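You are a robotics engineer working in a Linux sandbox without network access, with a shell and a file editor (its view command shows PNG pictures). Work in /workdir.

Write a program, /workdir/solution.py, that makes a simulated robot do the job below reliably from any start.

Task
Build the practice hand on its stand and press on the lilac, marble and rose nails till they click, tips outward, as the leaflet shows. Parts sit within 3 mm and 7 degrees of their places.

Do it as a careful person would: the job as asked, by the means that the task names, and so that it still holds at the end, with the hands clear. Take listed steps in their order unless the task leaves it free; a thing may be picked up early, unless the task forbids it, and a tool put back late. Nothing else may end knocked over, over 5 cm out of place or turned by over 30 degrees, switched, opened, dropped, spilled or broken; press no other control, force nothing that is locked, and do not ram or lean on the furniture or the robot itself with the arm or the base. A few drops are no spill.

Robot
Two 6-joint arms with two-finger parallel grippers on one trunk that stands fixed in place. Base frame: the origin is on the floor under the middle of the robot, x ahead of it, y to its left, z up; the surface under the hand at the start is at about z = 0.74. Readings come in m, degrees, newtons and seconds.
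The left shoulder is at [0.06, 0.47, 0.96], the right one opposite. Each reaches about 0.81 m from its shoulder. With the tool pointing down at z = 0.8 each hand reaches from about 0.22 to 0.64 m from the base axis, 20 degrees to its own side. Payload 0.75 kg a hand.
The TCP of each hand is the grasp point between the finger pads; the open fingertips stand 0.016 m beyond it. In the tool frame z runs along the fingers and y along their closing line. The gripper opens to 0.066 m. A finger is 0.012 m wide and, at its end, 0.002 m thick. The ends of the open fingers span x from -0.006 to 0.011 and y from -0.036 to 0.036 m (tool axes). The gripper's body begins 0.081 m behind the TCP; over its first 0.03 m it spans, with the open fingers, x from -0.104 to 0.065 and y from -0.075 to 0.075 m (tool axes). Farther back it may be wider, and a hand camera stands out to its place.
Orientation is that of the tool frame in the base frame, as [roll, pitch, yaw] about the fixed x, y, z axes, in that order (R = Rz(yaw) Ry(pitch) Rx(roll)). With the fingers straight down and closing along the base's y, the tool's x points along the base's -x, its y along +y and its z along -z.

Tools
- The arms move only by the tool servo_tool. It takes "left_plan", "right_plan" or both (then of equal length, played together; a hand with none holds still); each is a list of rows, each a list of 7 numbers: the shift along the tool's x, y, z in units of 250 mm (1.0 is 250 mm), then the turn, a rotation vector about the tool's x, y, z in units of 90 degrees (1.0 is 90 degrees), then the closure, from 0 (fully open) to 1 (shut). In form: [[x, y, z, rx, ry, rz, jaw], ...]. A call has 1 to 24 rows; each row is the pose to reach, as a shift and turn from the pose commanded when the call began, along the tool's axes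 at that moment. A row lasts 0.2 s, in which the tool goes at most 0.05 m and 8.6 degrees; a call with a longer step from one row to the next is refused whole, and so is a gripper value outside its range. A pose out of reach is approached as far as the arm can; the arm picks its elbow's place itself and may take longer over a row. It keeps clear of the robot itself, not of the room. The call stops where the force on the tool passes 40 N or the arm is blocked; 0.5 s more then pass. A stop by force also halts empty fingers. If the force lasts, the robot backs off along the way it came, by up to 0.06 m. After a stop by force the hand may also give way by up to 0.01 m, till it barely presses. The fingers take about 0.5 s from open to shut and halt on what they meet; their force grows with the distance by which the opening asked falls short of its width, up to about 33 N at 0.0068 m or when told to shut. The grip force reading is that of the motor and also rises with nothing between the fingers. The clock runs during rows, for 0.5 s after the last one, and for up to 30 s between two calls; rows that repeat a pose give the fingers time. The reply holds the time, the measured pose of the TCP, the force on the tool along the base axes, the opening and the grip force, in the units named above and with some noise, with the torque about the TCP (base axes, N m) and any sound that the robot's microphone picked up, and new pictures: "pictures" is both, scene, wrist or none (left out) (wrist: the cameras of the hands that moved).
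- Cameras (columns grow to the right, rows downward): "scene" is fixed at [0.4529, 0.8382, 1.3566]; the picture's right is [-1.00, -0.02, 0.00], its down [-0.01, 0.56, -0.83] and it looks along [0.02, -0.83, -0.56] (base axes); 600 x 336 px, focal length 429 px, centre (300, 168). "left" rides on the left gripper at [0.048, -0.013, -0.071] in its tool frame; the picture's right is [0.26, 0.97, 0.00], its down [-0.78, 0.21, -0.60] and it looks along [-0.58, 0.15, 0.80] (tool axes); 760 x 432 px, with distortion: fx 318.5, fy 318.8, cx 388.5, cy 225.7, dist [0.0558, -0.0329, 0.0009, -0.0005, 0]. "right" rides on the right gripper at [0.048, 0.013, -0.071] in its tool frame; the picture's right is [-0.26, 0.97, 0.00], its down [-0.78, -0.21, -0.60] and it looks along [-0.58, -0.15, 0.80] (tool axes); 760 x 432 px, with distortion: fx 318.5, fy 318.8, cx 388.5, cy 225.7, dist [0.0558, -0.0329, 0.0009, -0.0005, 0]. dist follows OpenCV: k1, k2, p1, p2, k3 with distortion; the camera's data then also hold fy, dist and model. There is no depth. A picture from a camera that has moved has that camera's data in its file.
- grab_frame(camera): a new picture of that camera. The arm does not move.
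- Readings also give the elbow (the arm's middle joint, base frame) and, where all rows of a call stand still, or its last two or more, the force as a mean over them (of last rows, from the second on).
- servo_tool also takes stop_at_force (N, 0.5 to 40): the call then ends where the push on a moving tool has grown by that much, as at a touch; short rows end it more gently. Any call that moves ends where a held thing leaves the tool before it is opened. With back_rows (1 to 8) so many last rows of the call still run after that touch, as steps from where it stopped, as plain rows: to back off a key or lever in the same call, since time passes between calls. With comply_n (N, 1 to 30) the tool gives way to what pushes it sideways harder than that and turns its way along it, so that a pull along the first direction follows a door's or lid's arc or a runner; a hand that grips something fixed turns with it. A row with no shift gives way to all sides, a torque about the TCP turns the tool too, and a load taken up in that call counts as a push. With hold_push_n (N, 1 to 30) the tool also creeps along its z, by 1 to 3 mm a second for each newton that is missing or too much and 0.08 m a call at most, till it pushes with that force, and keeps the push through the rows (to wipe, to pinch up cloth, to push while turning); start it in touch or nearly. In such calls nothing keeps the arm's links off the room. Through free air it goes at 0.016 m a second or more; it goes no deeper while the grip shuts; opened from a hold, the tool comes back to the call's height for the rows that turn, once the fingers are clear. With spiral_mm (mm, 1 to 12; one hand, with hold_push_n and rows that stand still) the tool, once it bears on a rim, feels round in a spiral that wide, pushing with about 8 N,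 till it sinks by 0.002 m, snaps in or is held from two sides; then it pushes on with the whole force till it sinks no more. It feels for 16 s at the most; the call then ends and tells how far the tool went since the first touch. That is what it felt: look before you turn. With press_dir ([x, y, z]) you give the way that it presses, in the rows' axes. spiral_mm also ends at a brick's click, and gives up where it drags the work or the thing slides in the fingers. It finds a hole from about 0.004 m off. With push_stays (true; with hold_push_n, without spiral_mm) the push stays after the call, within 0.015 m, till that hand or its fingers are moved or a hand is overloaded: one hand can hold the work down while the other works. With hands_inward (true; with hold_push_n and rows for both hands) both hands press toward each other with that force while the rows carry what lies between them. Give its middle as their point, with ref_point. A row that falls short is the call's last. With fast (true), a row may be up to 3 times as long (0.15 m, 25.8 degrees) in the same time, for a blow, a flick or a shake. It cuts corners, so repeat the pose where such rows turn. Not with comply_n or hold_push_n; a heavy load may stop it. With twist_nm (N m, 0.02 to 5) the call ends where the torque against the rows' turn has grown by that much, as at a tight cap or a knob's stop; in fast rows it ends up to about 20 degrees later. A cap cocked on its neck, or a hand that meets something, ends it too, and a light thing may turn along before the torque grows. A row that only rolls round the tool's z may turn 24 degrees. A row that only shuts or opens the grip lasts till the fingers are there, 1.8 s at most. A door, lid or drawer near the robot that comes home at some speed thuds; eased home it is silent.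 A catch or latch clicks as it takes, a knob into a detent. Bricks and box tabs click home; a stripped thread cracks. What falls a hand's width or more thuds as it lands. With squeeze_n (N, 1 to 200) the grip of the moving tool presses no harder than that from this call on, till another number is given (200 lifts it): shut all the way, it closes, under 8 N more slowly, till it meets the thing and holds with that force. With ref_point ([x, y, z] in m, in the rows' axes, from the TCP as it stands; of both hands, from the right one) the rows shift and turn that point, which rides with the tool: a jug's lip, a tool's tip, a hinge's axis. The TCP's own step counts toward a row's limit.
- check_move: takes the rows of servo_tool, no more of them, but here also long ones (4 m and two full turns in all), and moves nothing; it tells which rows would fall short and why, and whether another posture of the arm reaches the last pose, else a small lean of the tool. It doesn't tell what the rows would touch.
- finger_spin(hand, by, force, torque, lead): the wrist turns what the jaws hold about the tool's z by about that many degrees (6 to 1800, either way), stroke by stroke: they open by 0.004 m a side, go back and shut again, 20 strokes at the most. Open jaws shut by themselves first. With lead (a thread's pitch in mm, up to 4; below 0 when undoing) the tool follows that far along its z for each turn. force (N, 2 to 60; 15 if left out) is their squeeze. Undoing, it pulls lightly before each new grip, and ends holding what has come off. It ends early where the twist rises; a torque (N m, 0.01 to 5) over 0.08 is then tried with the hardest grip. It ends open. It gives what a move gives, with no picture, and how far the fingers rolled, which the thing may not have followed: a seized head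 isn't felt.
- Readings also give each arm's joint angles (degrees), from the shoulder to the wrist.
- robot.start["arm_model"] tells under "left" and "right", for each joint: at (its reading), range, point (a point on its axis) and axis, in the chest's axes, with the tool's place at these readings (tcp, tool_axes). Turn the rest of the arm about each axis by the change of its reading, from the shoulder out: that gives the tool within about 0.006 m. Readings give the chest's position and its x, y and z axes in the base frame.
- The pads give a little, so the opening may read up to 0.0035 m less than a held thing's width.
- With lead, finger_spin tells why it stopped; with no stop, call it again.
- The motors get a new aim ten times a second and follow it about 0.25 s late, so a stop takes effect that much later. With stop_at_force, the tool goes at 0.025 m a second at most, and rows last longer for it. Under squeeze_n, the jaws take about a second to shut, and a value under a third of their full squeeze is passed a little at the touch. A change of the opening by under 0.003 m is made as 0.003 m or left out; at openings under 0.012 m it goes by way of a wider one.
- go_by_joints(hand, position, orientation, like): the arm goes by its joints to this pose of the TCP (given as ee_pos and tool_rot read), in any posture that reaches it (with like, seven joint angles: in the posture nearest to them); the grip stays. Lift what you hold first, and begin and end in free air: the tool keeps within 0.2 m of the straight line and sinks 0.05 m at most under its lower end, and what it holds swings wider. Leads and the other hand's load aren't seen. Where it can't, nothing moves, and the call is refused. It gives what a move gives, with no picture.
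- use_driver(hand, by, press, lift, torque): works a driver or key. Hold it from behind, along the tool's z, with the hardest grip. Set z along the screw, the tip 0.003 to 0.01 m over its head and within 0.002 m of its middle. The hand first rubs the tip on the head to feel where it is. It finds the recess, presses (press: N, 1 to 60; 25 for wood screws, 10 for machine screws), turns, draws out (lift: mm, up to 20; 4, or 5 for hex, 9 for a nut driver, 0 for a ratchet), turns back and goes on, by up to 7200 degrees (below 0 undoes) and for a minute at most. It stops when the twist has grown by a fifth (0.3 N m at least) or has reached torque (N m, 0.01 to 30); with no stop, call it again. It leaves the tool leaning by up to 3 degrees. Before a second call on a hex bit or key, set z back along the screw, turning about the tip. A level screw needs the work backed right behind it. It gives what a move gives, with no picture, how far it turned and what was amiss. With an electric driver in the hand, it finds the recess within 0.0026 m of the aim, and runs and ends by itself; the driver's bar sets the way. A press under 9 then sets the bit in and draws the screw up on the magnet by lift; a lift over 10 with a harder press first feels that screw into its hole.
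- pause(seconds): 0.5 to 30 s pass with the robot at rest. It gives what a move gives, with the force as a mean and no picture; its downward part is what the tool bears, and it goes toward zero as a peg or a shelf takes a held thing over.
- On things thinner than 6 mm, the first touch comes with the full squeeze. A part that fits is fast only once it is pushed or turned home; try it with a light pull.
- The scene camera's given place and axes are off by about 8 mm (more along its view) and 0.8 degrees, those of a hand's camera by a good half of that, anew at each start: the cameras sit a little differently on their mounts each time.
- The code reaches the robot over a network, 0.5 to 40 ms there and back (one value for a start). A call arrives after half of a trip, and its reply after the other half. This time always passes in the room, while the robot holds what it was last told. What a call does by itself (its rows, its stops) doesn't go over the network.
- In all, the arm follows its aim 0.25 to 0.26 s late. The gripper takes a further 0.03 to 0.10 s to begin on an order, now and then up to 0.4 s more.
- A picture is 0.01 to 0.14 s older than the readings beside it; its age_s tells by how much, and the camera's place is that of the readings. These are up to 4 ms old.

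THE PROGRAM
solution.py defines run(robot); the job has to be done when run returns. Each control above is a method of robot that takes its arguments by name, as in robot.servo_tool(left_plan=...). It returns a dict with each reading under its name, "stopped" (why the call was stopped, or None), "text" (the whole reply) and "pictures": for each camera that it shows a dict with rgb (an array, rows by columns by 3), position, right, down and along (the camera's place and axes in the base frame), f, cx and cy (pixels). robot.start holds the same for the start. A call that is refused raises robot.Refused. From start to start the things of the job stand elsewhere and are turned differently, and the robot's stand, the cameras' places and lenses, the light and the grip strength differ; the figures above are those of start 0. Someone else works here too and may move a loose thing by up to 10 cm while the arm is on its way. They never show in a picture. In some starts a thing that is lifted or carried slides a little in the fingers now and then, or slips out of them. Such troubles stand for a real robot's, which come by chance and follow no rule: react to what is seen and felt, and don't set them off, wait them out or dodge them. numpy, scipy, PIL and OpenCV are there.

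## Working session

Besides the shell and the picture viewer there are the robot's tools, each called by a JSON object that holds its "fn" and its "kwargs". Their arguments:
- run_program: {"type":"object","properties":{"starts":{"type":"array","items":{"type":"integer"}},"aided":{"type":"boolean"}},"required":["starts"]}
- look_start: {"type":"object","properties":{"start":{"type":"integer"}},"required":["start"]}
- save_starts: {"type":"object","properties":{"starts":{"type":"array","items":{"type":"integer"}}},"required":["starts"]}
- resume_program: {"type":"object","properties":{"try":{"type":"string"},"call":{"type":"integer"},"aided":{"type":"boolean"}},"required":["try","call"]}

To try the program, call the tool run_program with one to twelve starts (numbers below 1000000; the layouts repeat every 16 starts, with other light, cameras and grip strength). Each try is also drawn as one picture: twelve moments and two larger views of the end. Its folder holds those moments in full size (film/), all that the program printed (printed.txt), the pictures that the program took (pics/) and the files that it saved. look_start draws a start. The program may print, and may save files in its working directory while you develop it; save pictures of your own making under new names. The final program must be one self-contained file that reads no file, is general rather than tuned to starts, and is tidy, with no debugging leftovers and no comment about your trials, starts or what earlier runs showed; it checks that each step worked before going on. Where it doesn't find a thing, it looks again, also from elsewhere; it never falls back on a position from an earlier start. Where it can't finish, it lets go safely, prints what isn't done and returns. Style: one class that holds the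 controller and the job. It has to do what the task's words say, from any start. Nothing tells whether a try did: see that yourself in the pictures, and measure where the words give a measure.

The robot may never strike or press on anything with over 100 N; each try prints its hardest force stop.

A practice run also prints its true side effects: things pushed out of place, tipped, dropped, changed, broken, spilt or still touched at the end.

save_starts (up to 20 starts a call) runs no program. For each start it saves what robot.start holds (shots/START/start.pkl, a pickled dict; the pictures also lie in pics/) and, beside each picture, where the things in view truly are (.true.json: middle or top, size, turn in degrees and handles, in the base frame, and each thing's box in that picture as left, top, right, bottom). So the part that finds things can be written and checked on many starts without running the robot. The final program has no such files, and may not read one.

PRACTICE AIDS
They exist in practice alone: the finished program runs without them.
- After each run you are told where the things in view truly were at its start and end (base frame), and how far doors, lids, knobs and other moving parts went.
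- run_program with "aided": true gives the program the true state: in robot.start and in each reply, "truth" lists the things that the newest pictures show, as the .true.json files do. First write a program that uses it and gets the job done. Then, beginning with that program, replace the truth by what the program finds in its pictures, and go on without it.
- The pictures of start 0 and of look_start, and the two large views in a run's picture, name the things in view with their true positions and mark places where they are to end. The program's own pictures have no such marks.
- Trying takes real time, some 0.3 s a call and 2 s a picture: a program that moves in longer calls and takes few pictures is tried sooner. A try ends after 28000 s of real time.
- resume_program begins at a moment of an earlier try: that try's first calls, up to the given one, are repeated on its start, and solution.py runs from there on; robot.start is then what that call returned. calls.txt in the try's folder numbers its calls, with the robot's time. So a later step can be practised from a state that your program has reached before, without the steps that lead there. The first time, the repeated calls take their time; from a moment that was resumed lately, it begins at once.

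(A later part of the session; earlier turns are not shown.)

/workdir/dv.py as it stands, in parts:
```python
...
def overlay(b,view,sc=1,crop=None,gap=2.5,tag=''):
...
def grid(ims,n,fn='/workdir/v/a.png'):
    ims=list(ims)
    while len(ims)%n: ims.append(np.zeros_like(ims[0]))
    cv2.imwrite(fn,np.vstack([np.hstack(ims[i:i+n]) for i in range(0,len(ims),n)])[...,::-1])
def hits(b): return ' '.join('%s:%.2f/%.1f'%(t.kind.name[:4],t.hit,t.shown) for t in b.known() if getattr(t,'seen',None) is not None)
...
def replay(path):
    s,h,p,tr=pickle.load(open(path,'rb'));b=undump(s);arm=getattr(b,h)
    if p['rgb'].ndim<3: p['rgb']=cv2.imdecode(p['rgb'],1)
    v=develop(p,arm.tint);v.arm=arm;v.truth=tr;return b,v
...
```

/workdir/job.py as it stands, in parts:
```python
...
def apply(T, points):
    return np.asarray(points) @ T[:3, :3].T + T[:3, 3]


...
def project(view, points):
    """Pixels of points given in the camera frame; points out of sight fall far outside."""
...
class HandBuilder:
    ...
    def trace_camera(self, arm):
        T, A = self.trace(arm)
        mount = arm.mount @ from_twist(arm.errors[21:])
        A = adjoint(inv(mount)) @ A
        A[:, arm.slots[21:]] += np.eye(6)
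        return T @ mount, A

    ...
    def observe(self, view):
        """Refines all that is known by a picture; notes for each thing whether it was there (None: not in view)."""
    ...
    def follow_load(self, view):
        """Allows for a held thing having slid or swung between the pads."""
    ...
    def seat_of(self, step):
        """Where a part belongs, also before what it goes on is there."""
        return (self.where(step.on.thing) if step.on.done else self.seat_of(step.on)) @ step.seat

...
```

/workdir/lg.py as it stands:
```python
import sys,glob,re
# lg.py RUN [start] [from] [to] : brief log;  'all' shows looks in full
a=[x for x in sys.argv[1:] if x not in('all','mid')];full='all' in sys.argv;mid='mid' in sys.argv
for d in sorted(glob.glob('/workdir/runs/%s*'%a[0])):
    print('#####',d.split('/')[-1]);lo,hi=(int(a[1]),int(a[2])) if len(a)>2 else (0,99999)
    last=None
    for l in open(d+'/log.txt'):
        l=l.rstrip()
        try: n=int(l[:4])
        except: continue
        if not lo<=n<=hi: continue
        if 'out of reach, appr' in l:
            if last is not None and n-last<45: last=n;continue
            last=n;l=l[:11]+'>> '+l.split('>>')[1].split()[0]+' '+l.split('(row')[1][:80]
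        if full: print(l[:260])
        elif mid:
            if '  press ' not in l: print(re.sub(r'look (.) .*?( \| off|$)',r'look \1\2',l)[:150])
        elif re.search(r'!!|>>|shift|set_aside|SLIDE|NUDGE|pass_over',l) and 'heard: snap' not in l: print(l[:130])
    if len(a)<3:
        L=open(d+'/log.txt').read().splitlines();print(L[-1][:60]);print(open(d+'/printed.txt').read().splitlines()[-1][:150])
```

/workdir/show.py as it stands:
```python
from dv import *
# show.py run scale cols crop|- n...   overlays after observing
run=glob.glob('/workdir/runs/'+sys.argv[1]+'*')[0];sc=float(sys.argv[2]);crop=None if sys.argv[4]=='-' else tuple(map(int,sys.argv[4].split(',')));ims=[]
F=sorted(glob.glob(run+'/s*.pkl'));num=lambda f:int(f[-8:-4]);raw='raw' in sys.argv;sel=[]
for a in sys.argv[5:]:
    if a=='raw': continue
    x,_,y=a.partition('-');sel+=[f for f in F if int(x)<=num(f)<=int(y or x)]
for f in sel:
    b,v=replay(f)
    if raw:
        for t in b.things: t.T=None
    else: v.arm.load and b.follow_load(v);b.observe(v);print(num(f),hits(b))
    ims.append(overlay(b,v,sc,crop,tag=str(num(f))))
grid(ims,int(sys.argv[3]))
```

```bash
cd /workdir && cat src/g_handle.py
```

```text
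    # ------------------------------------------------------------ handling

    def travel(self, arm, goal):
        """Takes the hand and its load to a pose, no higher over the things on the way than is safe."""
        start, ends = self.tool(arm), (arm.q, self.joints_for(arm, goal))
        if ends[1] is None:
            raise Setback('out of reach')
        points = np.vstack([HOUSING, jaw_points(arm.width)[::3]])
        if arm.load:
            points = np.vstack([points, apply(arm.load.T, arm.load.kind.body.points)])
        obstacles = self.obstacles(arm.load)
        way = [start] + [self.true_chain(arm, q)[0] for q in self.straight(arm, *ends, 12)]
        lowest = np.array([apply(T, points)[:, 2].min() for T in way])
        for height in TABLE + np.arange(30, 130, 10) * MM:
            raised = [above(T, max(height - low, 0) / MM) for T, low in zip(way, lowest)]
            if all(self.room(apply(T, points), obstacles) > 12 for T in raised):
                break
        path = [arm.q]
        for T in [*raised[:-1:3], raised[-1], goal]:
            q = self.joints_for(arm, T, path[-1])
            if q is not None and np.abs(q - path[-1]).max() > 0.05 * DEG:
                path += self.straight(arm, path[-1], q, 30)
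        self.drive(arm, path[1:] + [ends[1]])

    def rise(self, arm, mm):
        """Lifts the hand straight up, or draws it back if it cannot reach that."""
        T = self.tool(arm)
        for goal in above(T, mm), above(T, mm / 2) @ shift(z=-mm / 2), T @ shift(z=-mm):
            if self.joints_for(arm, goal, arm.q) is not None:
                return self.move(arm, goal, 8)

    def park(self, arm):
        goal = pose((0.31, 0.36 * arm.side, 0.95)) @ DOWN
        if norm(self.tool(arm)[:3, 3] - goal[:3, 3]) > 0.05:
            self.travel(arm, goal)

    def inspect(self, target, distance, yaw=0, arm=None):
        """Looks down at a place, with the given arm or the nearer one."""
        nearer = self.left if target[1] > 0 else self.right
        for arm in [arm] if arm else (nearer, self.other(nearer)):
            goal = self.vantage(arm, np.array([*target[:2], TABLE + 0.01]), distance, -arm.side * yaw)
            if goal is not None:
                self.park(self.other(arm))
                if not arm.load:
                    self.set_jaws(arm, 66)
                self.travel(arm, goal)
                return self.look(arm)

    def opening(self, tool, thing):
        """The widest that the jaws should open around a thing without touching its neighbours."""
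        widths = np.minimum(thing.kind.width + np.array([14, 11, 8, 6]), 66)
        return next((width for width in widths if self.room(apply(tool, jaw_points(width)), self.obstacles(thing)) > 1.5), widths[-1])

    def confirm(self, thing, expected):
        """Makes sure that the last look showed a thing about where it was expected."""
        if thing.T is not None and not thing.seen and thing.shown > 0.25:
            self.lose(thing)
        if thing.T is None or np.any(np.abs(to_twist(inv(expected) @ self.where(thing))) > spread(9, 12)):
            raise Setback(f'the {thing.kind.name} is not where it was')
        if thing.parent is None and thing is not self.stand:
            self.rest(thing)

    def reach_for(self, thing, plan, aloft):
        """Brings the open jaws around a thing, looking at it twice on the way."""
        arm, expected = plan.arm, self.where(thing)
        up = expected[:3, 2] if aloft else np.array([0, 0, 1])

        def over(mm):
            return pose(up * mm * MM) @ self.where(thing) @ plan.hold

        self.set_jaws(arm, 66)
        hover = self.aim_camera(arm, over(0), self.middle(thing), 0.155 + thing.kind.body.radius / 3)
        self.travel(arm, hover if self.joints_for(arm, hover) is not None else over(50))
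        self.loosen(thing, spread((2, 2, 0.5), (1, 1, 3)))
        view = self.look(arm)
        if thing.T is not None and thing.parent is None and thing is not self.stand:
            self.reconsider(view, thing)
        self.confirm(thing, expected)
        height = next((mm for mm in (22, 30, 38) if self.room(apply(over(mm), jaw_points(66)), self.obstacles()) > 6), 46)
        self.move(arm, over(38 if aloft else height), 10)
        self.look(arm)
        self.confirm(thing, expected)
        self.set_jaws(arm, 45 if plan.grip.askew else self.opening(over(0), thing))
        self.settle(arm, over(height - 6), within=(1, 1, 1.5 if aloft else 3))
        if thing.kind.group == 'nail' and self.middle(thing)[2] < TABLE + 0.015:
            # the pads have to rest on the surface to get low enough on a nail that lies flat
            self.move(arm, over(5), 5)
            self.settle(arm, over(4), TIP[:3, 3], (0.8, 0.8, 0.8), tries=6)
            self.bear_down(arm, over(0), 6)
        else:
            self.move(arm, over(2), 5)
            self.settle(arm, over(0), TIP[:3, 3], (0.8, 0.8, 0.7), tries=6)

    def grasp(self, thing, plan):
        """Takes hold of a thing on the table or in the other hand."""
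        arm, aloft = plan.arm, self.other(plan.arm).load is thing
        if not aloft:
            self.park(self.other(arm))
        self.shunned[arm.name, id(plan.grip)] += 1
        self.reach_for(thing, plan, aloft)
        self.set_jaws(arm, 0)
        if not (arm.width > 8 and (plan.grip.askew or thing is self.stand or abs(arm.width + 1 - thing.kind.width) < 3 + thing.kind.width / 15)):
            self.set_jaws(arm, arm.width + 25)
            raise Setback(f'the jaws did not close on the {thing.kind.name} as they should')
        self.shunned[arm.name, id(plan.grip)] -= 1
        self.hand_over(thing, arm)
        arm.load, pads = thing, inv(thing.T) @ TIP
        self.loosen(thing, spread((0.7, 2, 0.7), (4, 1.5, 4)), pads)
        if not plan.grip.askew:
            # the pads centre a part and square it up
            A, noise = np.zeros((3, len(self.doubt))), np.diag([0.6 * MM, 1.5 * DEG, 1.5 * DEG]) ** 2
            A[:, thing.slots] = adjoint(inv(pads))[1::2]
            self.correct(A, inv(noise), solve(noise, to_twist(inv(plan.hold @ TIP) @ pads)[1::2]), 0)

    def pass_over(self, thing, plan):
        """Offers the held part to the other hand; puts it back if that does not take it."""
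        giver, taker, origin = plan.arm, plan.then.arm, self.tool(plan.arm)
        try:
            self.rise(giver, 30)
            self.travel(giver, plan.air @ plan.hold)
            self.look(giver)
            self.grasp(thing, plan.then)
        except Setback:
            self.draw_back(taker)
            if giver.load:
                self.put_down(giver, origin)
            raise
        giver.load = None
        self.set_jaws(giver, giver.width + 14)
        self.draw_back(giver)

    def draw_back(self, arm):
        self.move(arm, self.tool(arm) @ shift(z=-45), 8)
        self.park(arm)

    def reconsider(self, view, thing):
        """Tries whether a close picture shows a thing turned otherwise, or another kind of finger."""
        kinds = kinds_like(thing.kind) if thing.kind.group == 'finger' else [thing.kind]
        own, *rivals = [self.try_pose(view, thing, kind, thing.T @ variant, kind.doubt / 2)
                        for kind in sorted(kinds, key=lambda kind: kind is not thing.kind) for variant in (np.eye(4), *kind.variants)]
        best = max(rivals, key=SCORE)
        if best.score > max(own.score + 0.04, 0.5):
            self.lose(thing)
            self.adopt(view, best)

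    def let_go(self, arm, parent=None, rise=35):
        thing = arm.load
        self.relax(arm)
        width = 66 if thing is self.stand else max(self.opening(self.tool(arm), thing), arm.width + 7)
        arm.load = None
        self.hand_over(thing, parent)
        self.set_jaws(arm, width)
        self.rise(arm, rise)
        self.set_jaws(arm, 66)

    def put_down(self, arm, tool):
        """Sets the held part down with the tool at this pose and finds out how it lies."""
        thing = arm.load
        self.travel(arm, above(tool, 12))
        self.settle(arm, above(tool, 8), within=(3, 3, 1.5), tries=3)
        low = max(0.5, (apply(tool @ thing.T, thing.kind.body.points)[:, 2].min() - apply(tool, jaw_points(arm.width))[:, 2].min()) / MM + PAD_BEYOND_TIP)
        self.move(arm, above(tool, low + 0.5), 4)
        self.settle(arm, above(tool, low), TIP[:3, 3], (3, 3, 1), tries=3)
        self.let_go(arm)
        self.lose(thing)
        self.inspect(thing.last, 0.19, 30, arm)

    def set_aside(self, arm, step=None):
        """Puts a part down that cannot be fitted as it is held."""
        thing = arm.load
        take = np.array([[0 if one is arm else np.inf] for one in self.arms])
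        give = np.minimum(self.fitting_costs(step, thing), 50) if step else np.zeros((2, len(thing.kind.grips)))
        plan = self.plan_relay(thing, [Bag(T=inv(thing.T))], take, give)
        if np.isinf(plan.cost):
            low = apply(self.where(thing), thing.kind.body.points)
            drop = next(mm for mm in range(400) if self.room(low - (0, 0, mm * MM), self.obstacles(thing)) < 3 or low[:, 2].min() - mm * MM < TABLE)
            plan.put = above(self.tool(arm), -drop)
        self.put_down(arm, plan.put)
```

```bash
cd /workdir && python3 show.py 041_start48 0.66 3 - 20 23 25 28 83 86 88 108 122 133 162 172 2>&1 | cut -c1-200
```

```text
20 stan:0.61/0.6 long:0.86/0.3
23 stan:0.56/0.4
25 stan:0.72/1.1 crad:0.65/0.4
28 stan:0.67/0.6 crad:0.63/0.4
83 
86 palm:0.53/1.0
88 
108 palm:0.45/0.9
122 stan:0.57/0.5 crad:0.54/0.1 palm:0.69/0.4
133 stan:0.41/0.4 palm:0.75/0.3
162 stan:0.56/0.4 crad:0.53/0.1 palm:0.70/0.4
172 stan:0.44/0.4 palm:0.73/0.4
```

View /workdir/v/a.png

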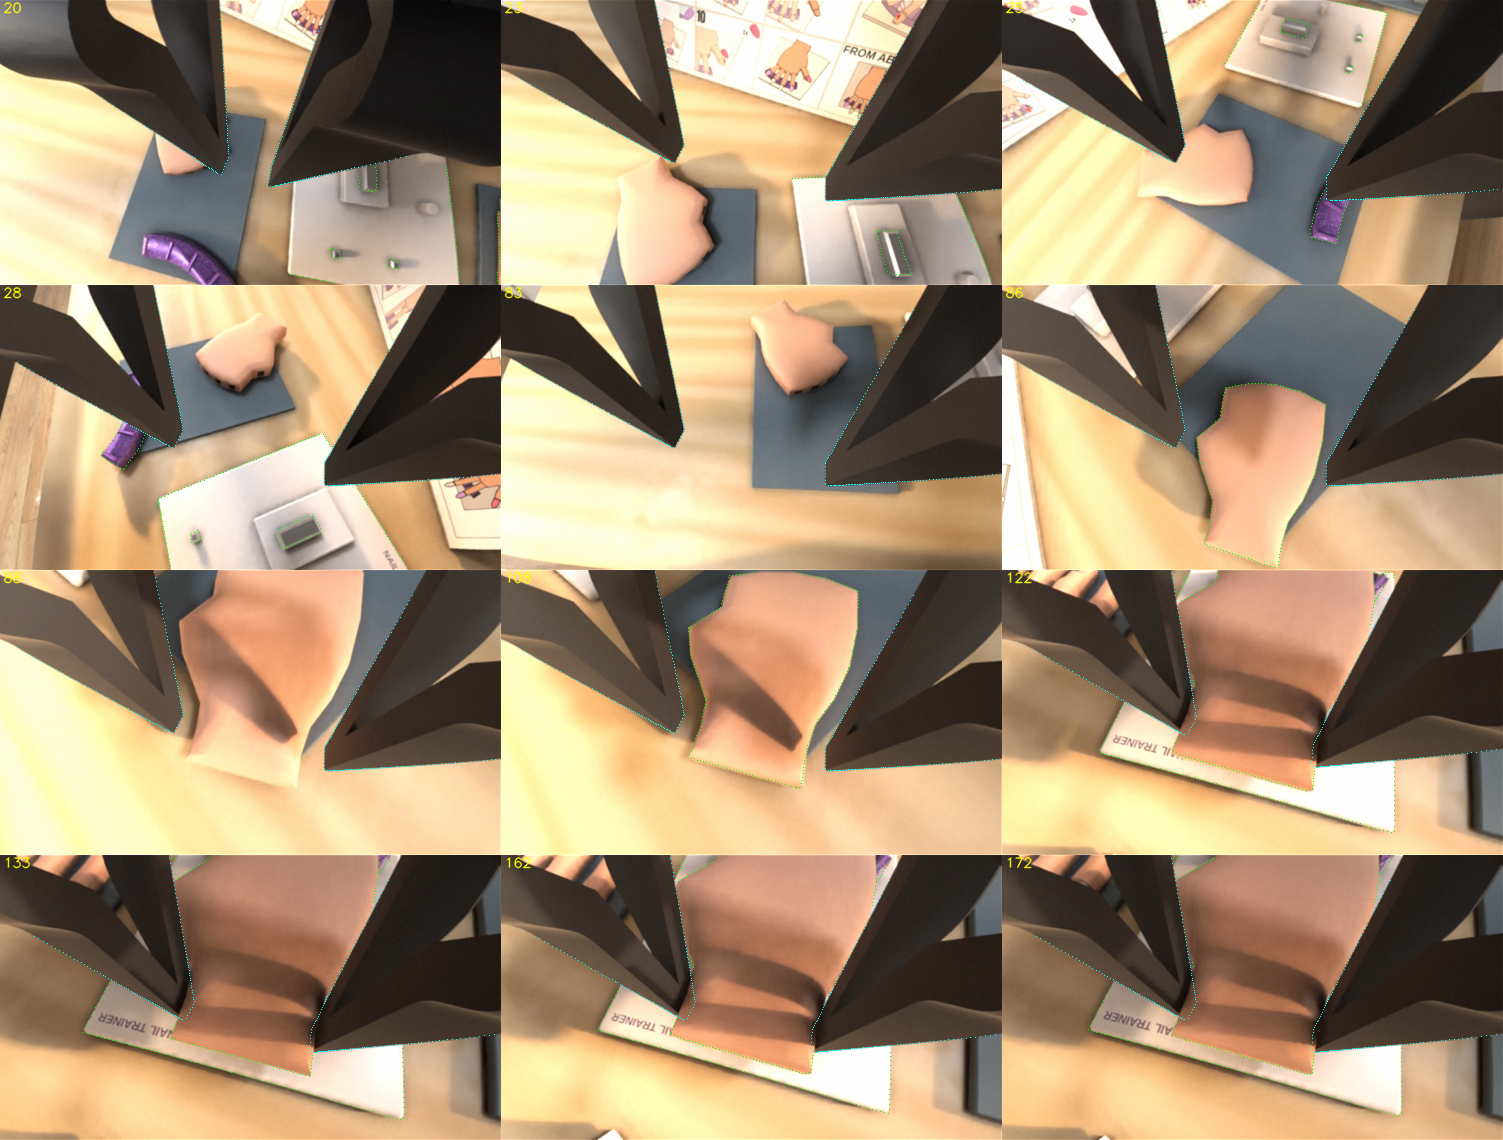

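```bash
cd /workdir && for s in 53 57 59; do n=$(grep -n "== middle nail" runs/041_start$s/log.txt | head -1 | cut -d: -f2 | awk '{print $1}'); python3 lg.py 041_start$s $n $((n+62)) mid | cut -c1-130; done
```

```text
##### 041_start53
 341 1093s   look r | off [ 0.6  0.3 -1.7 -1.   0.3 -0.1]
 341 1093s == DONE thumb [ 0.3 -0.1 -0.1  0.   0.1  0.1]
 341 1093s == middle nail failures 0
 341 1096s grasp marble nail right cost 2 lean 24 at [323.5 -88.6 758.1]
 343 1110s   look r
 345 1115s   look r
 352 1122s   width 12.9 [ 0.  -0.4 -0.8  0.5 -0.1  0. ]
 352 1122s present
 354 1126s   look r
 356 1134s   look r | off [ 1.  -3.4 19.1 -0.5 -0.6 -0. ]
 358 1143s   look r | off [ 1.3 -2.   4.4 -0.3 -0.4 -0.1]
 363 1159s   aligned  | off [-0.5  0.1  3.4 -1.2  0.9  0.4]
 363 1159s let_go
 367 1165s   look r | off [-0.5  0.1  1.5 -0.   0.   0.3]
 367 1165s review
 369 1175s   look r | off [-0.5  0.1  1.5  0.  -0.   0.3]
 369 1175s   !! in install the middle nail does not sit in its place
 369 1175s recover
 369 1175s review
 373 1185s   look l | off [-0.5  0.1  1.5  0.  -0.   0.3]
 373 1185s == middle nail failures 1
 373 1187s grasp marble nail right cost 2 lean 24 at [ 323.4 -208.8  758.1]
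 376 1199s   look r
 378 1206s   look r
 384 1211s   width 12.5 [-0.   0.3 -0.8  1.  -0.1 -0.1]
 384 1211s present
 386 1216s   look r
 388 1224s   look r | off [-0.4 -2.9 20.1 -1.1 -0.  -0.1]
 390 1230s   look r | off [ 1.4 -2.6  4.   0.3 -0.6  0.2]
 394 1241s   aligned  | off [-0.   0.1  3.  -1.   1.3  0.5]
 394 1241s let_go
 398 1247s   look r | off [ 0.2  0.7  1.6 -0.3 -0.   0.7]
 398 1247s press_on
 400 1260s   look r | off [ 0.2  0.6  1.6 -0.4 -0.   0.7]
 400 1260s hold_palm
 402 1268s   look l | off [ 0.1  1.   1.4 -0.3  0.   0.3]
##### 041_start57
 355  948s   look r | off [ 0.4 -0.2 -1.3 -0.3  0.3 -0.4]
 355  948s == DONE thumb [ 0.1 -0.5 -0.1  0.1  0.  -0.3]
 355  948s == middle nail failures 0
 355  951s grasp marble nail right cost 2 lean 24 at [ 371.6 -146.   758. ]
 357  956s   look r
 359  958s   look r
 365  963s   width 12.6 [-0.1 -0.4 -0.5  0.7 -0.1 -0. ]
 365  963s present
 367  967s   look r
 369  972s   look r | off [-2.4 -3.7 20.4 -0.5 -0.2 -0.6]
 371  977s   look r | off [ 1.6 -1.4  4.8  0.1 -0.5 -0.5]
 373  982s   aligned  | off [-0.3 -0.3  2.  -0.5  0.3  0. ]
 373  982s let_go
 377  986s   look r | off [ 0.  -0.3  1.5 -0.5 -0.  -6. ]
 377  986s review
 379  990s   look r | off [-0.3 -0.2  1.7 -0.7 -0.  -7.3]
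 379  990s   !! in install the middle nail does not sit in its place
 379  990s recover
 379  990s review
 383  999s   look l | off [-0.3 -0.1  1.7 -0.7 -0.  -7.3]
 383  999s == middle nail failures 1
 383 1002s grasp marble nail right cost 3 lean 32 at [ 369.8 -266.2  757.9]
 386 1009s   look r
 388 1013s   look r
 394 1018s   width 12.6 [ 0.  -0.8 -0.5 -0.4 -0.  -0. ]
 394 1018s present
 396 1022s   look r
 398 1036s   look r | off [-1.5 -1.9 20.2  0.2  0.1  0.1]
 400 1047s   look r | off [ 0.7 -1.7  6.6  0.1 -0.1 -0.4]
 407 1068s   aligned  | off [-0.2  0.2  3.5 -0.8  0.1  0.3]
 407 1068s let_go
 411 1075s   look r | off [-0.2  0.2  1.5  0.   0.   0.3]
 411 1075s review
 413 1082s   look r | off [-0.8  0.2  1.6 -0.3  0.2 -4.5]
 413 1082s press_on
 415 1093s   look r | off [-0.2  0.   3.1  0.9  0.  -4. ]
 415 1093s hold_palm
##### 041_start59
 345  888s   look r | off [-0.   0.1 -2.3 -2.   0.6 -0.2]
 345  888s == DONE thumb [-0.2 -0.  -0.2 -0.1  0.1  0. ]
 345  888s == middle nail failures 0
 345  890s grasp marble nail right cost 2 lean 24 at [ 370.6 -137.8  758.1]
 347  895s   look r
 349  899s   look r
 355  904s   width 12.6 [ 0.   0.3 -0.6  1.3 -0.1 -0.1]
 355  904s present
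 357  908s   look r
 359  915s   look r | off [ 1.1 -3.2 19.4 -0.4 -0.4  0.3]
 361  920s   look r | off [ 0.4 -1.4  7.8 -0.1 -0.2 -0.2]
 364  924s   aligned  | off [ 0.2  0.2  2.2 -0.6  0.1  0.1]
 364  924s let_go
 368  930s   look r | off [ 0.2  0.2  1.5  0.  -0.   0.1]
 368  930s review
 370  936s   look r | off [ 0.2  0.2  1.5  0.  -0.   0.1]
 370  936s   !! in install the middle nail does not sit in its place
 370  936s recover
 370  936s review
 374  946s   look l | off [ 0.2  0.2  1.5 -0.  -0.   0.1]
 374  946s == middle nail failures 1
 374  951s grasp marble nail right cost 3 lean 32 at [ 371.4 -258.4  757.9]
 377  963s   look r
 379  969s   look r
 386  975s   width 12.6 [ 0.   0.6 -0.4  0.7 -0.1 -0. ]
 386  975s present
 388  979s   look r
 390  987s   look r | off [ 1.  -6.  15.9 -0.7 -0.9  0.3]
 392  993s   look r | off [ 1.7 -0.1  7.   0.  -0.2 -0.1]
 393  997s   aligned  | off [-0.2  0.3  1.8  0.1  0.1  0.1]
 393  997s let_go
 397 1003s   look r | off [-0.2  0.6  1.6 -0.  -0.   1.3]
 397 1003s press_on
 397 1012s hold_palm
 400 1020s   look l | off [-0.2  1.   1.4  0.1 -0.   1.3]
```

```bash
cd /workdir && cat > zoom.py <<'E'
from dv import *
# zoom.py name scale half cols RUN:n ... : crops about a step's thing (after observing)
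name=sys.argv[1].replace('_',' ');sc=float(sys.argv[2]);h=int(sys.argv[3]);ims=[]
for a in sys.argv[5:]:
    if a=='raw': continue
    run,ns=a.split(':')
    for n in ns.split(','):
        b,v=replay(glob.glob('/workdir/runs/%s*/s%04d.pkl'%(run,int(n)))[0]);st=b.steps[name]
        cam=b.trace_camera(v.arm)[0];c=project(v,apply(inv(cam),b.seat_of(st)[:3,3]))
        if v.arm.load: b.follow_load(v)
        b.observe(v);print(run,n,hits(b))
        if 'raw' in sys.argv:
            for t in b.things: t.T=None
        x,y=np.clip(c,[h,h],[760-h,432-h]).astype(int);ims.append(overlay(b,v,sc,(x-h,y-h,x+h,y+h),tag=run[-2:]+':'+n))
grid(ims,int(sys.argv[4]))
E
python3 zoom.py middle_nail 3 60 4 041_start53:358,367,369,373 041_start57:371,377,379,383 041_start59:361,368,370,374 | cut -c1-220
```

```text
041_start53 358 stan:0.85/0.2 crad:0.64/0.3 palm:0.69/0.2 long:0.31/0.2 medi:0.54/0.2 medi:0.83/0.3 shor:0.77/0.2 marb:0.65/0.3
041_start53 367 stan:0.80/0.4 crad:0.52/0.3 palm:0.75/0.6 long:0.77/0.6 marb:0.00/0.5 medi:0.73/0.7 medi:0.77/0.6 shor:0.67/0.2 thum:0.76/0.6
041_start53 369 stan:0.85/0.6 crad:0.63/0.4 palm:0.75/0.7 long:0.83/0.7 marb:0.00/0.9 medi:0.76/0.8 medi:0.81/0.8 shor:0.63/0.6 thum:0.64/0.6
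041_start53 373 stan:0.84/0.6 crad:0.63/0.5 palm:0.82/0.6 long:0.80/0.6 marb:0.00/0.9 medi:0.71/0.6 medi:0.83/0.8 shor:0.82/0.8 thum:0.73/0.6 lila:0.87/1.0 rose:0.87/0.7
041_start57 371 stan:0.84/0.2 crad:0.69/0.3 palm:0.70/0.2 long:0.80/0.2 medi:0.84/0.3 medi:0.77/0.2 shor:0.74/0.2 marb:0.81/0.3
041_start57 377 stan:0.79/0.4 crad:0.62/0.4 palm:0.76/0.6 long:0.74/0.5 marb:0.68/0.6 medi:0.83/0.6 medi:0.76/0.8 shor:0.76/0.2 thum:0.81/0.6
041_start57 379 stan:0.86/0.6 crad:0.66/0.4 palm:0.80/0.7 long:0.78/0.6 marb:0.69/0.9 medi:0.85/0.7 medi:0.83/0.8 shor:0.78/0.5 thum:0.74/0.7
041_start57 383 stan:0.86/0.6 crad:0.62/0.6 palm:0.82/0.5 long:0.84/0.7 marb:0.36/0.9 medi:0.88/0.8 medi:0.73/0.5 shor:0.85/0.7 thum:0.78/0.6
041_start59 361 stan:0.80/0.1 crad:0.76/0.2 palm:0.78/0.2 long:0.72/0.2 medi:0.63/0.2 medi:0.87/0.3 marb:0.88/0.4
041_start59 368 stan:0.81/0.3 crad:0.67/0.3 palm:0.76/0.6 long:0.80/0.6 marb:0.00/0.5 medi:0.78/0.7 medi:0.82/0.6 shor:0.81/0.2 thum:0.82/0.7
041_start59 370 stan:0.85/0.6 crad:0.57/0.4 palm:0.79/0.7 long:0.83/0.6 marb:0.00/0.9 medi:0.75/0.8 medi:0.77/0.6 shor:0.73/0.5 thum:0.73/0.7
041_start59 374 stan:0.83/0.6 crad:0.58/0.6 palm:0.81/0.6 long:0.85/0.6 marb:0.00/0.9 medi:0.75/0.6 medi:0.79/0.8 shor:0.79/0.7 thum:0.76/0.7
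```

View /workdir/v/a.png

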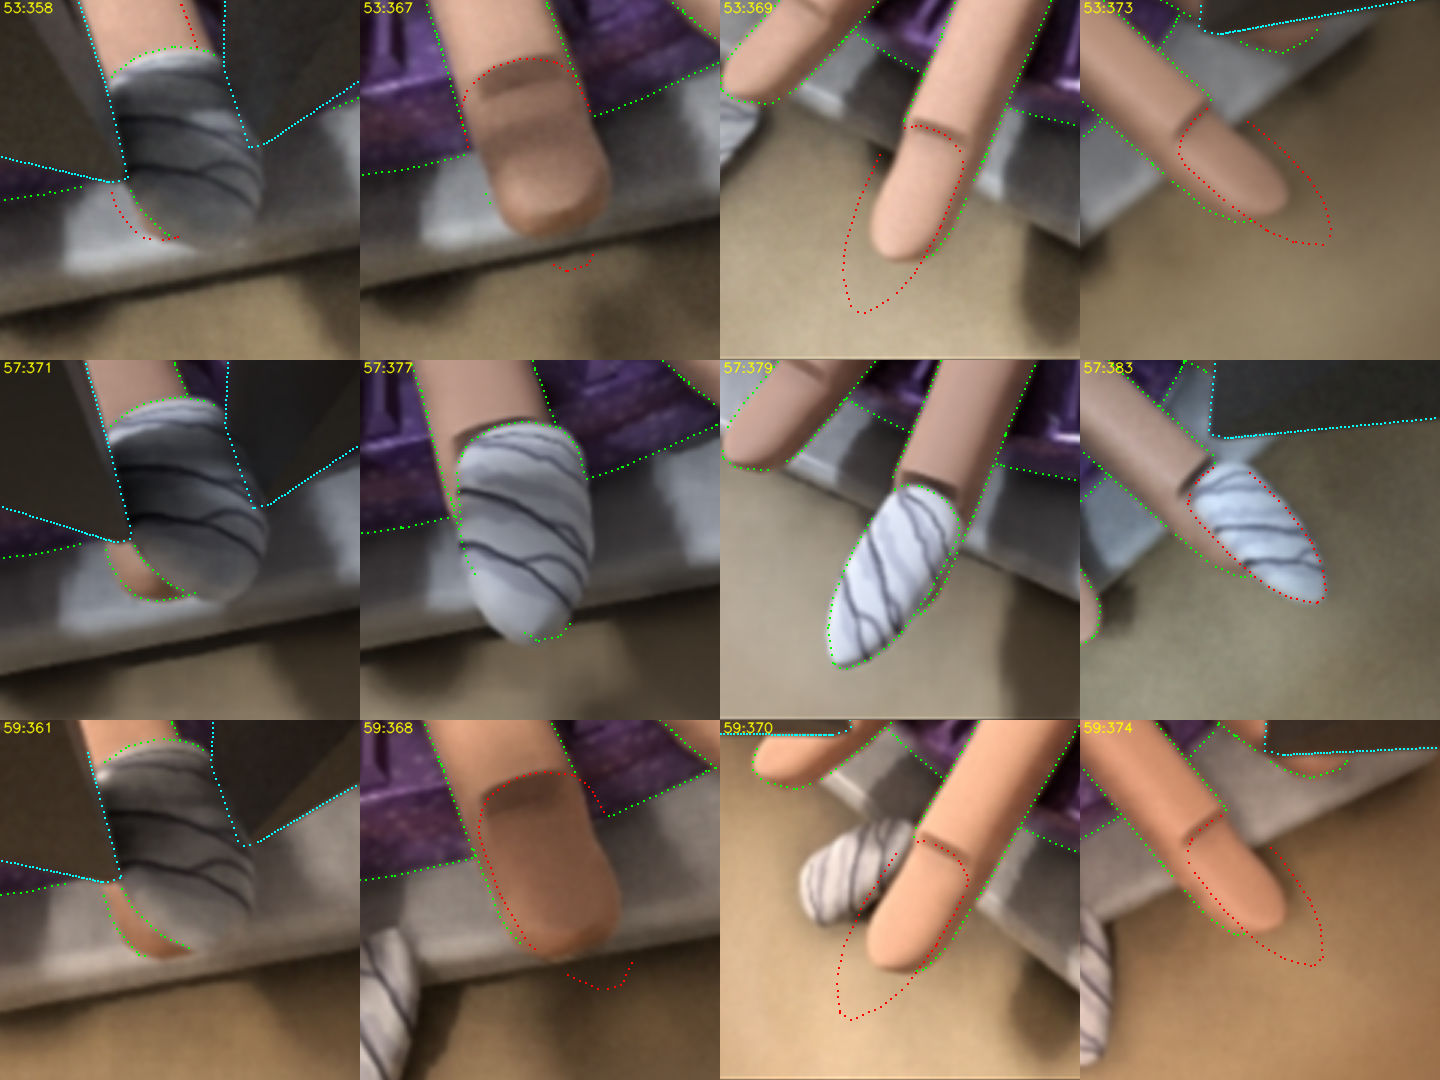

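```bash
cd /workdir && cat src/d_arm.py
```

```text
    # ------------------------------------------------------------ arm model

    def make_arm(self, name, side):
        start = self.robot.start
        model = start['arm_model'][name]
        chest = np.array(start['chest position'])
        axes = np.array(model['axis'])[JOINTS]
        tool = Rotation.from_matrix(np.array(model['tool_axes']).T).as_matrix()
        camera = Rotation.from_matrix(np.array([[0.2564 * side, 0.9666, 0], [-0.7757, 0.2058 * side, -0.5967],
                                                [-0.5765, 0.1529 * side, 0.8026]]).T).as_matrix()
        return Bag(name=name, side=side, at=np.array(model['at'])[JOINTS] * DEG,
                   limits=np.array(model['range'])[JOINTS] * DEG, points=np.array(model['point'])[JOINTS] + chest,
                   axes=axes / norm(axes, axis=1)[:, None], tool=pose(model['tcp'] + chest, tool),
                   mount=pose((0.0483, -0.0126 * side, -0.0708), camera), errors=np.zeros(len(ARM_SPREAD)),
                   q=None, aim=None, jaw=0.0, push=0, load=None, tint=None)

    def chain(self, arm, q):
        """The tool's pose as it is read at these joint angles, and its Jacobian in the base frame."""
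        T, axes, points = np.eye(4), [], []
        for axis, point, angle in zip(arm.axes, arm.points, q - arm.at):
            axes.append(T[:3, :3] @ axis)
            points.append(apply(T, point))
            R = rotation(axis * angle)
            T = T @ pose(point - R @ point, R)
        T = T @ arm.tool
        axes = np.array(axes)
        return T, np.vstack([np.cross(axes, T[:3, 3] - np.array(points)).T, axes.T])

    def leverage(self, T, J):
        """How far each joint lifts the weight of the hand."""
        return J[2] + np.cross(J[3:].T, -0.12 * T[:3, 2])[:, 2]

    def error_basis(self, T, J):
        """How joint offsets, a tool offset, sag and local play move the true tool, as twists in its own frame."""
        own = np.kron(np.eye(2), T[:3, :3].T) @ J
        return np.c_[own, np.eye(6), (own * self.leverage(T, J))[:, [1, 2, 4]], np.eye(6), np.zeros((6, 6))]

    def true_chain(self, arm, q):
        T, J = self.chain(arm, q)
        return T @ from_twist(self.error_basis(T, J) @ arm.errors), J

    def tool(self, arm):
        return self.true_chain(arm, arm.q)[0]

    def miss(self, T, goal):
        return np.r_[goal[:3, 3] - T[:3, 3], Rotation.from_matrix(goal[:3, :3] @ T[:3, :3].T).as_rotvec()]

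    def joints_for(self, arm, goal, seed=None):
        """Joint angles that bring the true tool to the goal, or None."""
        wrist = apply(goal, WRIST) - arm.points[1]
        if norm(wrist) > REACH + 0.012:
            return None
        q = seed
        if q is None:
            bearing = np.arctan2(wrist[1], wrist[0])
            bend = np.arccos(min(norm(wrist) / 0.606, 0.99))
            q = np.array([-arm.side * bearing, np.pi / 2 - bend, 2 * bend, 0, np.pi / 2 - bend, 0])
            q[5] = to_twist(inv(self.chain(arm, q)[0]) @ goal)[5] * np.sign(arm.axes[5] @ arm.tool[:3, 2])
        for _ in range(25):
            T, J = self.true_chain(arm, q)
            error = self.miss(T, goal)
            if norm(error) < 2e-5:
                break
            step = solve(J.T @ J + 1e-5 * np.eye(6), J.T @ error)
            q = q + step * min(1, 0.4 / np.abs(step).max())
        else:
            return None
        if seed is None:
            q[5] = (q[5] + np.pi) % (2 * np.pi) - np.pi
        inside = np.all((q > arm.limits[:, 0] + 4 * DEG) & (q < arm.limits[:, 1] - 4 * DEG))
        return q if inside and q[2] > 14 * DEG and q[4] > 10 * DEG else None

    def dead_band(self, arm, q):
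        """Middle and half width of the range of (command - angle) within which friction holds each joint."""
        lever = -self.leverage(*self.chain(arm, q))
        middle = np.array([0, -0.03 - 2.95 * lever[1], -1.1 * lever[2], 0, 0, 0])
        half = np.array([0.13, 0.45 + 1.42 * lever[1], 0.45, 0.2, 0.25, 0.15])
        return middle * DEG, half * DEG

    # ------------------------------------------------------------ arm motion

    def take_readings(self, reply):
        self.reply = reply
        self.clicks += any(line.startswith('heard') and ('snap' in line or 'click' in line) for line in reply['text'].splitlines())
        for arm in self.arms:
            read = pose(reply[arm.name + '_ee_pos'],
                        Rotation.from_euler('xyz', reply[arm.name + '_tool_rot'], degrees=True).as_matrix())
            q = np.array(reply[arm.name + '_joint angles'])[JOINTS] * DEG
            T, J = self.chain(arm, q)
            weight = spread(0.1, 0.04) ** -2
            q += solve(J.T * weight @ J + np.eye(6) / (0.05 * DEG) ** 2, J.T * weight @ self.miss(T, read))
            if arm.q is not None:
                self.forget_play(arm, np.exp(-norm(q - arm.q) / (40 * DEG)))
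            arm.q = q
            arm.width = reply[arm.name + '_gripper_width'] / MM
            if arm.aim is None:
                arm.aim = arm.q + self.dead_band(arm, arm.q)[0]

    def send(self, arm, aims, **options):
        """Commands joint angles, one row each."""
        back = inv(self.chain(arm, arm.aim)[0])
        scale = np.repeat([0.25, np.pi / 2], 3)
        rows = [[*map(float, to_twist(back @ self.chain(arm, q)[0]) / scale), float(arm.jaw)] for q in aims]
        reply = self.robot.servo_tool(**{arm.name + '_plan': rows}, **options)
        self.take_readings(reply)
        arm.aim = arm.q if reply['stopped'] or 'out of reach' in reply['text'] else aims[-1]
        if arm.load and arm.jaw == 1 and (arm.width < 2 or 'left the tool' in (reply['stopped'] or '')):
            thing, arm.load = arm.load, None
            self.lose(thing)
            raise Setback(f'the {thing.kind.name} slipped out')
        if reply['stopped']:
            raise Setback(f'the {arm.name} hand was stopped')
        return reply

    def drive(self, arm, path):
        """Runs through joint angles, adding to each command what friction takes from it; notes if it then bears on something."""
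        self.relax(arm)
        before, way = arm.q, np.zeros(6)
        offset = arm.aim - arm.q - self.dead_band(arm, arm.q)[0]
        moved = np.abs(np.array(path) - arm.q).max(0) > 0.01 * DEG
        aims = []
        for q in path:
            way = np.where(np.abs(q - before) > 0.01 * DEG, np.sign(q - before), way)
            middle, half = self.dead_band(arm, q)
            if not aims:
                aims.append(arm.q + self.dead_band(arm, arm.q)[0] + offset + 0.8 * way * half)
            aims.append(q + middle + offset + way * half)
            before = q
        aims += [aims[-1]] * 2 + [before + middle + offset]
        aims = self.short_steps(arm, aims)
        while len(aims) > 24:
            self.send(arm, aims[:20])
            aims = aims[20:]
        push = self.send(arm, aims)[arm.name + '_ft_force'][2]
        if push > TOUCH:
            arm.push = push
        else:
            arm.aim = np.where(moved, arm.q + self.dead_band(arm, arm.q)[0], arm.aim)

    def short_steps(self, arm, aims):
        """Splits rows that would go farther than a row may."""
        rows, last = [], arm.aim
        for q in aims:
            step = self.miss(self.chain(arm, last)[0], self.chain(arm, q)[0])
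            n = int(max(norm(step[:3]) / 0.046, norm(step[3:]) / (8 * DEG))) + 1
            rows += [last + (q - last) * k / n for k in range(1, n + 1)]
            last = q
        return rows

    def straight(self, arm, q0, q1, step):
        """Joint angles along a straight line of the tool, in steps of so many millimetres."""
        T0, T1 = self.true_chain(arm, q0)[0], self.true_chain(arm, q1)[0]
        n = int(max(norm(T1[:3, 3] - T0[:3, 3]) / (step * MM), np.abs(q1 - q0).max() / (7 * DEG))) + 1
        path = []
        for share in np.arange(1, n) / n:
            q = q0 + (q1 - q0) * share
            T = self.true_chain(arm, q)[0]
            T[:3, 3] = T0[:3, 3] + (T1[:3, 3] - T0[:3, 3]) * share
            exact = self.joints_for(arm, T, q)
            path.append(q if exact is None else exact)
        return path + [q1]

    def move(self, arm, goal, step=6):
        """Moves the true tool straight to a pose."""
        q = self.joints_for(arm, goal, arm.q)
        if q is None:
            raise Setback('out of reach')
        self.drive(arm, self.straight(arm, arm.q, q, step))

    def settle(self, arm, goal, point=(0, 0, 0), within=(0.5, 0.5, 1.0), frame=np.eye(3), tries=12):
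        """Brings a point that rides with the tool to its place, to so many millimetres along the frame's axes.

        It goes no lower than where it touches something, and tells how far that is above the place (mm).
        """
        weight = 1 / spread(within, 1.5)
        turn = np.kron(np.eye(2), frame.T)
        raised = 0
        for _ in range(tries):
            if arm.push:
                self.relax(arm)
                raised = max(raised, (apply(self.tool(arm), point) - apply(goal, point))[2] / MM + 0.3)
            T, J = self.true_chain(arm, arm.q)
            error = self.miss(T, goal)
            error[:3] = apply(above(goal, raised), point) - apply(T, point)
            error = weight * (turn @ error)
            if np.abs(error).max() < 1:
                break
            J[:3] += np.cross(J[3:].T, T[:3, :3] @ point).T
            J = weight[:, None] * (turn @ J)
            options = []
            for count in range(1, 7):
                for chosen in map(list, combinations(range(6), count)):
                    step = np.zeros(6)
                    step[chosen] = np.linalg.lstsq(J[:, chosen], error, rcond=None)[0]
                    options.append((norm(error - J @ step) ** 2 + norm(J[:, chosen] * JITTER[chosen]) ** 2, step))
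            left, step = min(options, key=lambda option: option[0])
            if left > 0.9 * error @ error and np.abs(error).max() < 1.6:
                break
            self.drive(arm, [arm.q + step])
        if norm(apply(above(goal, raised), point) - apply(self.tool(arm), point)) > 6 * MM:
            raise Setback(f'the {arm.name} hand does not get to its place')
        return raised

    def press(self, arm, goal, point, force):
        """Bears down by so many newtons more with a point that rides with the tool, keeping it over its place."""
        T, J = self.true_chain(arm, arm.q)
        level = self.joints_for(arm, above(goal, (apply(T, point) - apply(goal, point))[2] / MM), arm.q)
        step = np.zeros(6) if level is None else 0.5 * (level - arm.q)
        kick = 0.5 * self.dead_band(arm, arm.q)[1] * np.sign(step) * (np.abs(step) > 0.05 * DEG)
        step += J.T @ np.r_[0, 0, -1, np.cross(T[:3, :3] @ point, (0, 0, -1))] * force / STIFFNESS
        reply = self.send(arm, [arm.aim + step * k / 3 + kick for k in (1, 2, 3, 3, 3)] + [arm.aim + step])
        arm.push = max(reply[arm.name + '_ft_force'][2], 1)

    def bear_down(self, arm, goal, force, till=lambda: False):
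        """Lowers the fingertips over their place till they bear on something with this force, or till told."""
        point = lowest_corner(goal)
        for _ in range(6 + force // 3):
            if arm.push > force - 1.5 or till():
                break
            if (apply(goal, point) - apply(self.tool(arm), point))[2] > 8 * MM:
                raise Setback(f'the {arm.name} hand finds nothing to press on')
            self.press(arm, goal, point, np.clip(force - arm.push, 2, 3 if arm.push < 4 else 6))

    def relax(self, arm):
        """Takes a push off without moving."""
        if arm.push:
            arm.push, step = 0, arm.q + self.dead_band(arm, arm.q)[0] - arm.aim
            self.send(arm, self.short_steps(arm, [arm.aim + step * k / 4 for k in (1, 2, 3, 4)]))

    def set_jaws(self, arm, width):
        """Opens the jaws to so many millimetres; 0 grips."""
        jaw = float(np.clip(1 - width / 66, 0, 1))
        if jaw != arm.jaw:
            arm.jaw = jaw
            self.send(arm, [arm.aim])
            if width == 0:
                self.send(arm, [arm.aim] * 2)
```

```bash
cd /workdir && cat an36.py; python3 an36.py 041_start53 358 367; python3 an36.py 041_start59 361 368; python3 an36.py 041_start57 371 377; python3 - <<'E'
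from dv import *
b,v=replay('runs/041_start59/s0361.pkl');print([t for t in v.truth if 'marble' in t['name']][0])
E
```

```text
from dv import *
F=forces(sys.argv[1]);a,z=map(int,sys.argv[2:4]);b=HandBuilder(Bag(start=pickle.load(open('shots/15/start.pkl','rb'))))
for c in F:
    if a<=c.n<=z:
        arm=getattr(b,c.arm);T0=b.chain(arm,c.q0)[0];T=b.chain(arm,c.q)[0];A0=b.chain(arm,c.a0)[0];A=b.chain(arm,c.aims[-1])[0]
        print(c.n,c.arm[0],'/'.join(c.who[-4:-1])[-26:].ljust(26),'cmd',(A[:3,3]-A0[:3,3])*1e3,'got',(T[:3,3]-T0[:3,3])*1e3,'F',np.array(c.f),'tip z %.1f'%((c.tool@TIP)[2,3]*1e3),'STOP' if c.stopped else '')
358 r present/watch/look         cmd [0. 0. 0.] got [0.1 0.1 0.3] F [-1.4 -4.2 -1.8] tip z 783.0 
359 r lay_on/align/settle        cmd [ 1.5  1.6 -2.3] got [1.7 2.2 0.2] F [-0.5  0.1 -0.7] tip z 783.1 
360 r lay_on/align/settle        cmd [-0.2 -0.6 -2.6] got [ 0.2  0.4 -0.8] F [0.4 1.4 0. ] tip z 782.4 
361 r lay_on/align/settle        cmd [-0.1 -1.1 -1.5] got [-0.3 -0.4 -0.7] F [-1.  -1.   3.1] tip z 781.8 
362 r lay_on/align/settle        cmd [ 0.2 -0.8 -0.9] got [ 0.2 -0.1 -0. ] F [-0.7  2.   2.9] tip z 781.8 
363 r lay_on/align/settle        cmd [ 0.1 -0.8 -0.9] got [ 0.  -0.4 -0.1] F [1.7 5.4 4.4] tip z 781.8 
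364 r install/lay_on/let_go      cmd [0. 0. 0.] got [-0.2  0.1 -0.1] F [-0.7 -0.4 -0.7] tip z 781.7 
365 r let_go/rise/move           cmd [-0.1 -0.5 15. ] got [-0.9 -1.1 12. ] F [ 3.2  7.2 -0.7] tip z 793.7 
366 r install/lay_on/let_go      cmd [0. 0. 0.] got [ 0.3 -0.3  0.1] F [-0.3  0.6 -1.2] tip z 793.8 
367 r <lambda>/install/look      cmd [0. 0. 0.] got [0.  0.  0.1] F [ 0.6  0.3 -0.5] tip z 793.9 
361 r present/watch/look         cmd [0. 0. 0.] got [0.1 0.1 0.2] F [-2.6 -7.7 -0.5] tip z 786.1 
362 r lay_on/align/settle        cmd [ 1.3  0.7 -5.8] got [ 1.5  2.1 -4.2] F [0.6 1.  0.1] tip z 781.8 
363 r lay_on/align/settle        cmd [ 0.2 -1.4 -1.7] got [ 0.5 -0.5 -1.2] F [0.  1.3 0.1] tip z 780.6 
364 r lay_on/align/settle        cmd [-0.2 -1.2 -0.2] got [-0.3 -1.3 -0.2] F [-1.2 -0.4 -0.7] tip z 780.4 
365 r install/lay_on/let_go      cmd [0. 0. 0.] got [-0.4 -0.  -0.1] F [-0.1  0.6 -1. ] tip z 780.3 
366 r let_go/rise/move           cmd [-0.1 -0.4 15. ] got [-0.6 -0.8 12.4] F [3.4 9.  0. ] tip z 792.7 
367 r install/lay_on/let_go      cmd [0. 0. 0.] got [ 0.5 -0.1  0.2] F [-0.1 -3.4 -0.4] tip z 792.9 
368 r <lambda>/install/look      cmd [0. 0. 0.] got [0.  0.1 0. ] F [-0.7 -2.8  0. ] tip z 792.9 
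371 r present/watch/look         cmd [0. 0. 0.] got [ 0.1 -0.   0.1] F [ 0.9  1.  -0.2] tip z 782.7 
372 r lay_on/align/settle        cmd [ 0.9  1.9 -2.7] got [ 1.1  3.2 -1.4] F [ 1.3  4.9 -0.6] tip z 780.9 
373 r lay_on/align/settle        cmd [ 0.3 -1.4 -1.3] got [-0.  -1.2 -1.2] F [-0.6  1.3 -0.6] tip z 779.5 
374 r install/lay_on/let_go      cmd [0. 0. 0.] got [-0.4 -0.6  0.2] F [-1.3 -3.  -1.5] tip z 779.7 
375 r let_go/rise/move           cmd [-0.3 -0.2 15. ] got [ 0.7  1.1 15.2] F [ 2.1  4.8 -0.7] tip z 794.9 
376 r install/lay_on/let_go      cmd [0. 0. 0.] got [-0.4 -1.1 -1.3] F [ 0.5 -2.3 -0.9] tip z 793.7 
377 r <lambda>/install/look      cmd [0. 0. 0.] got [0.1 0.1 0.2] F [-0.4 -1.1 -1.4] tip z 793.9 
{'name': 'marble nail', 'centre': [0.346, 0.039, 0.787], 'size': [0.015, 0.027, 0.005], 'yaw': -88.0, 'tilt': 0, 'foot_top_z': [0.785, 0.79]}
```

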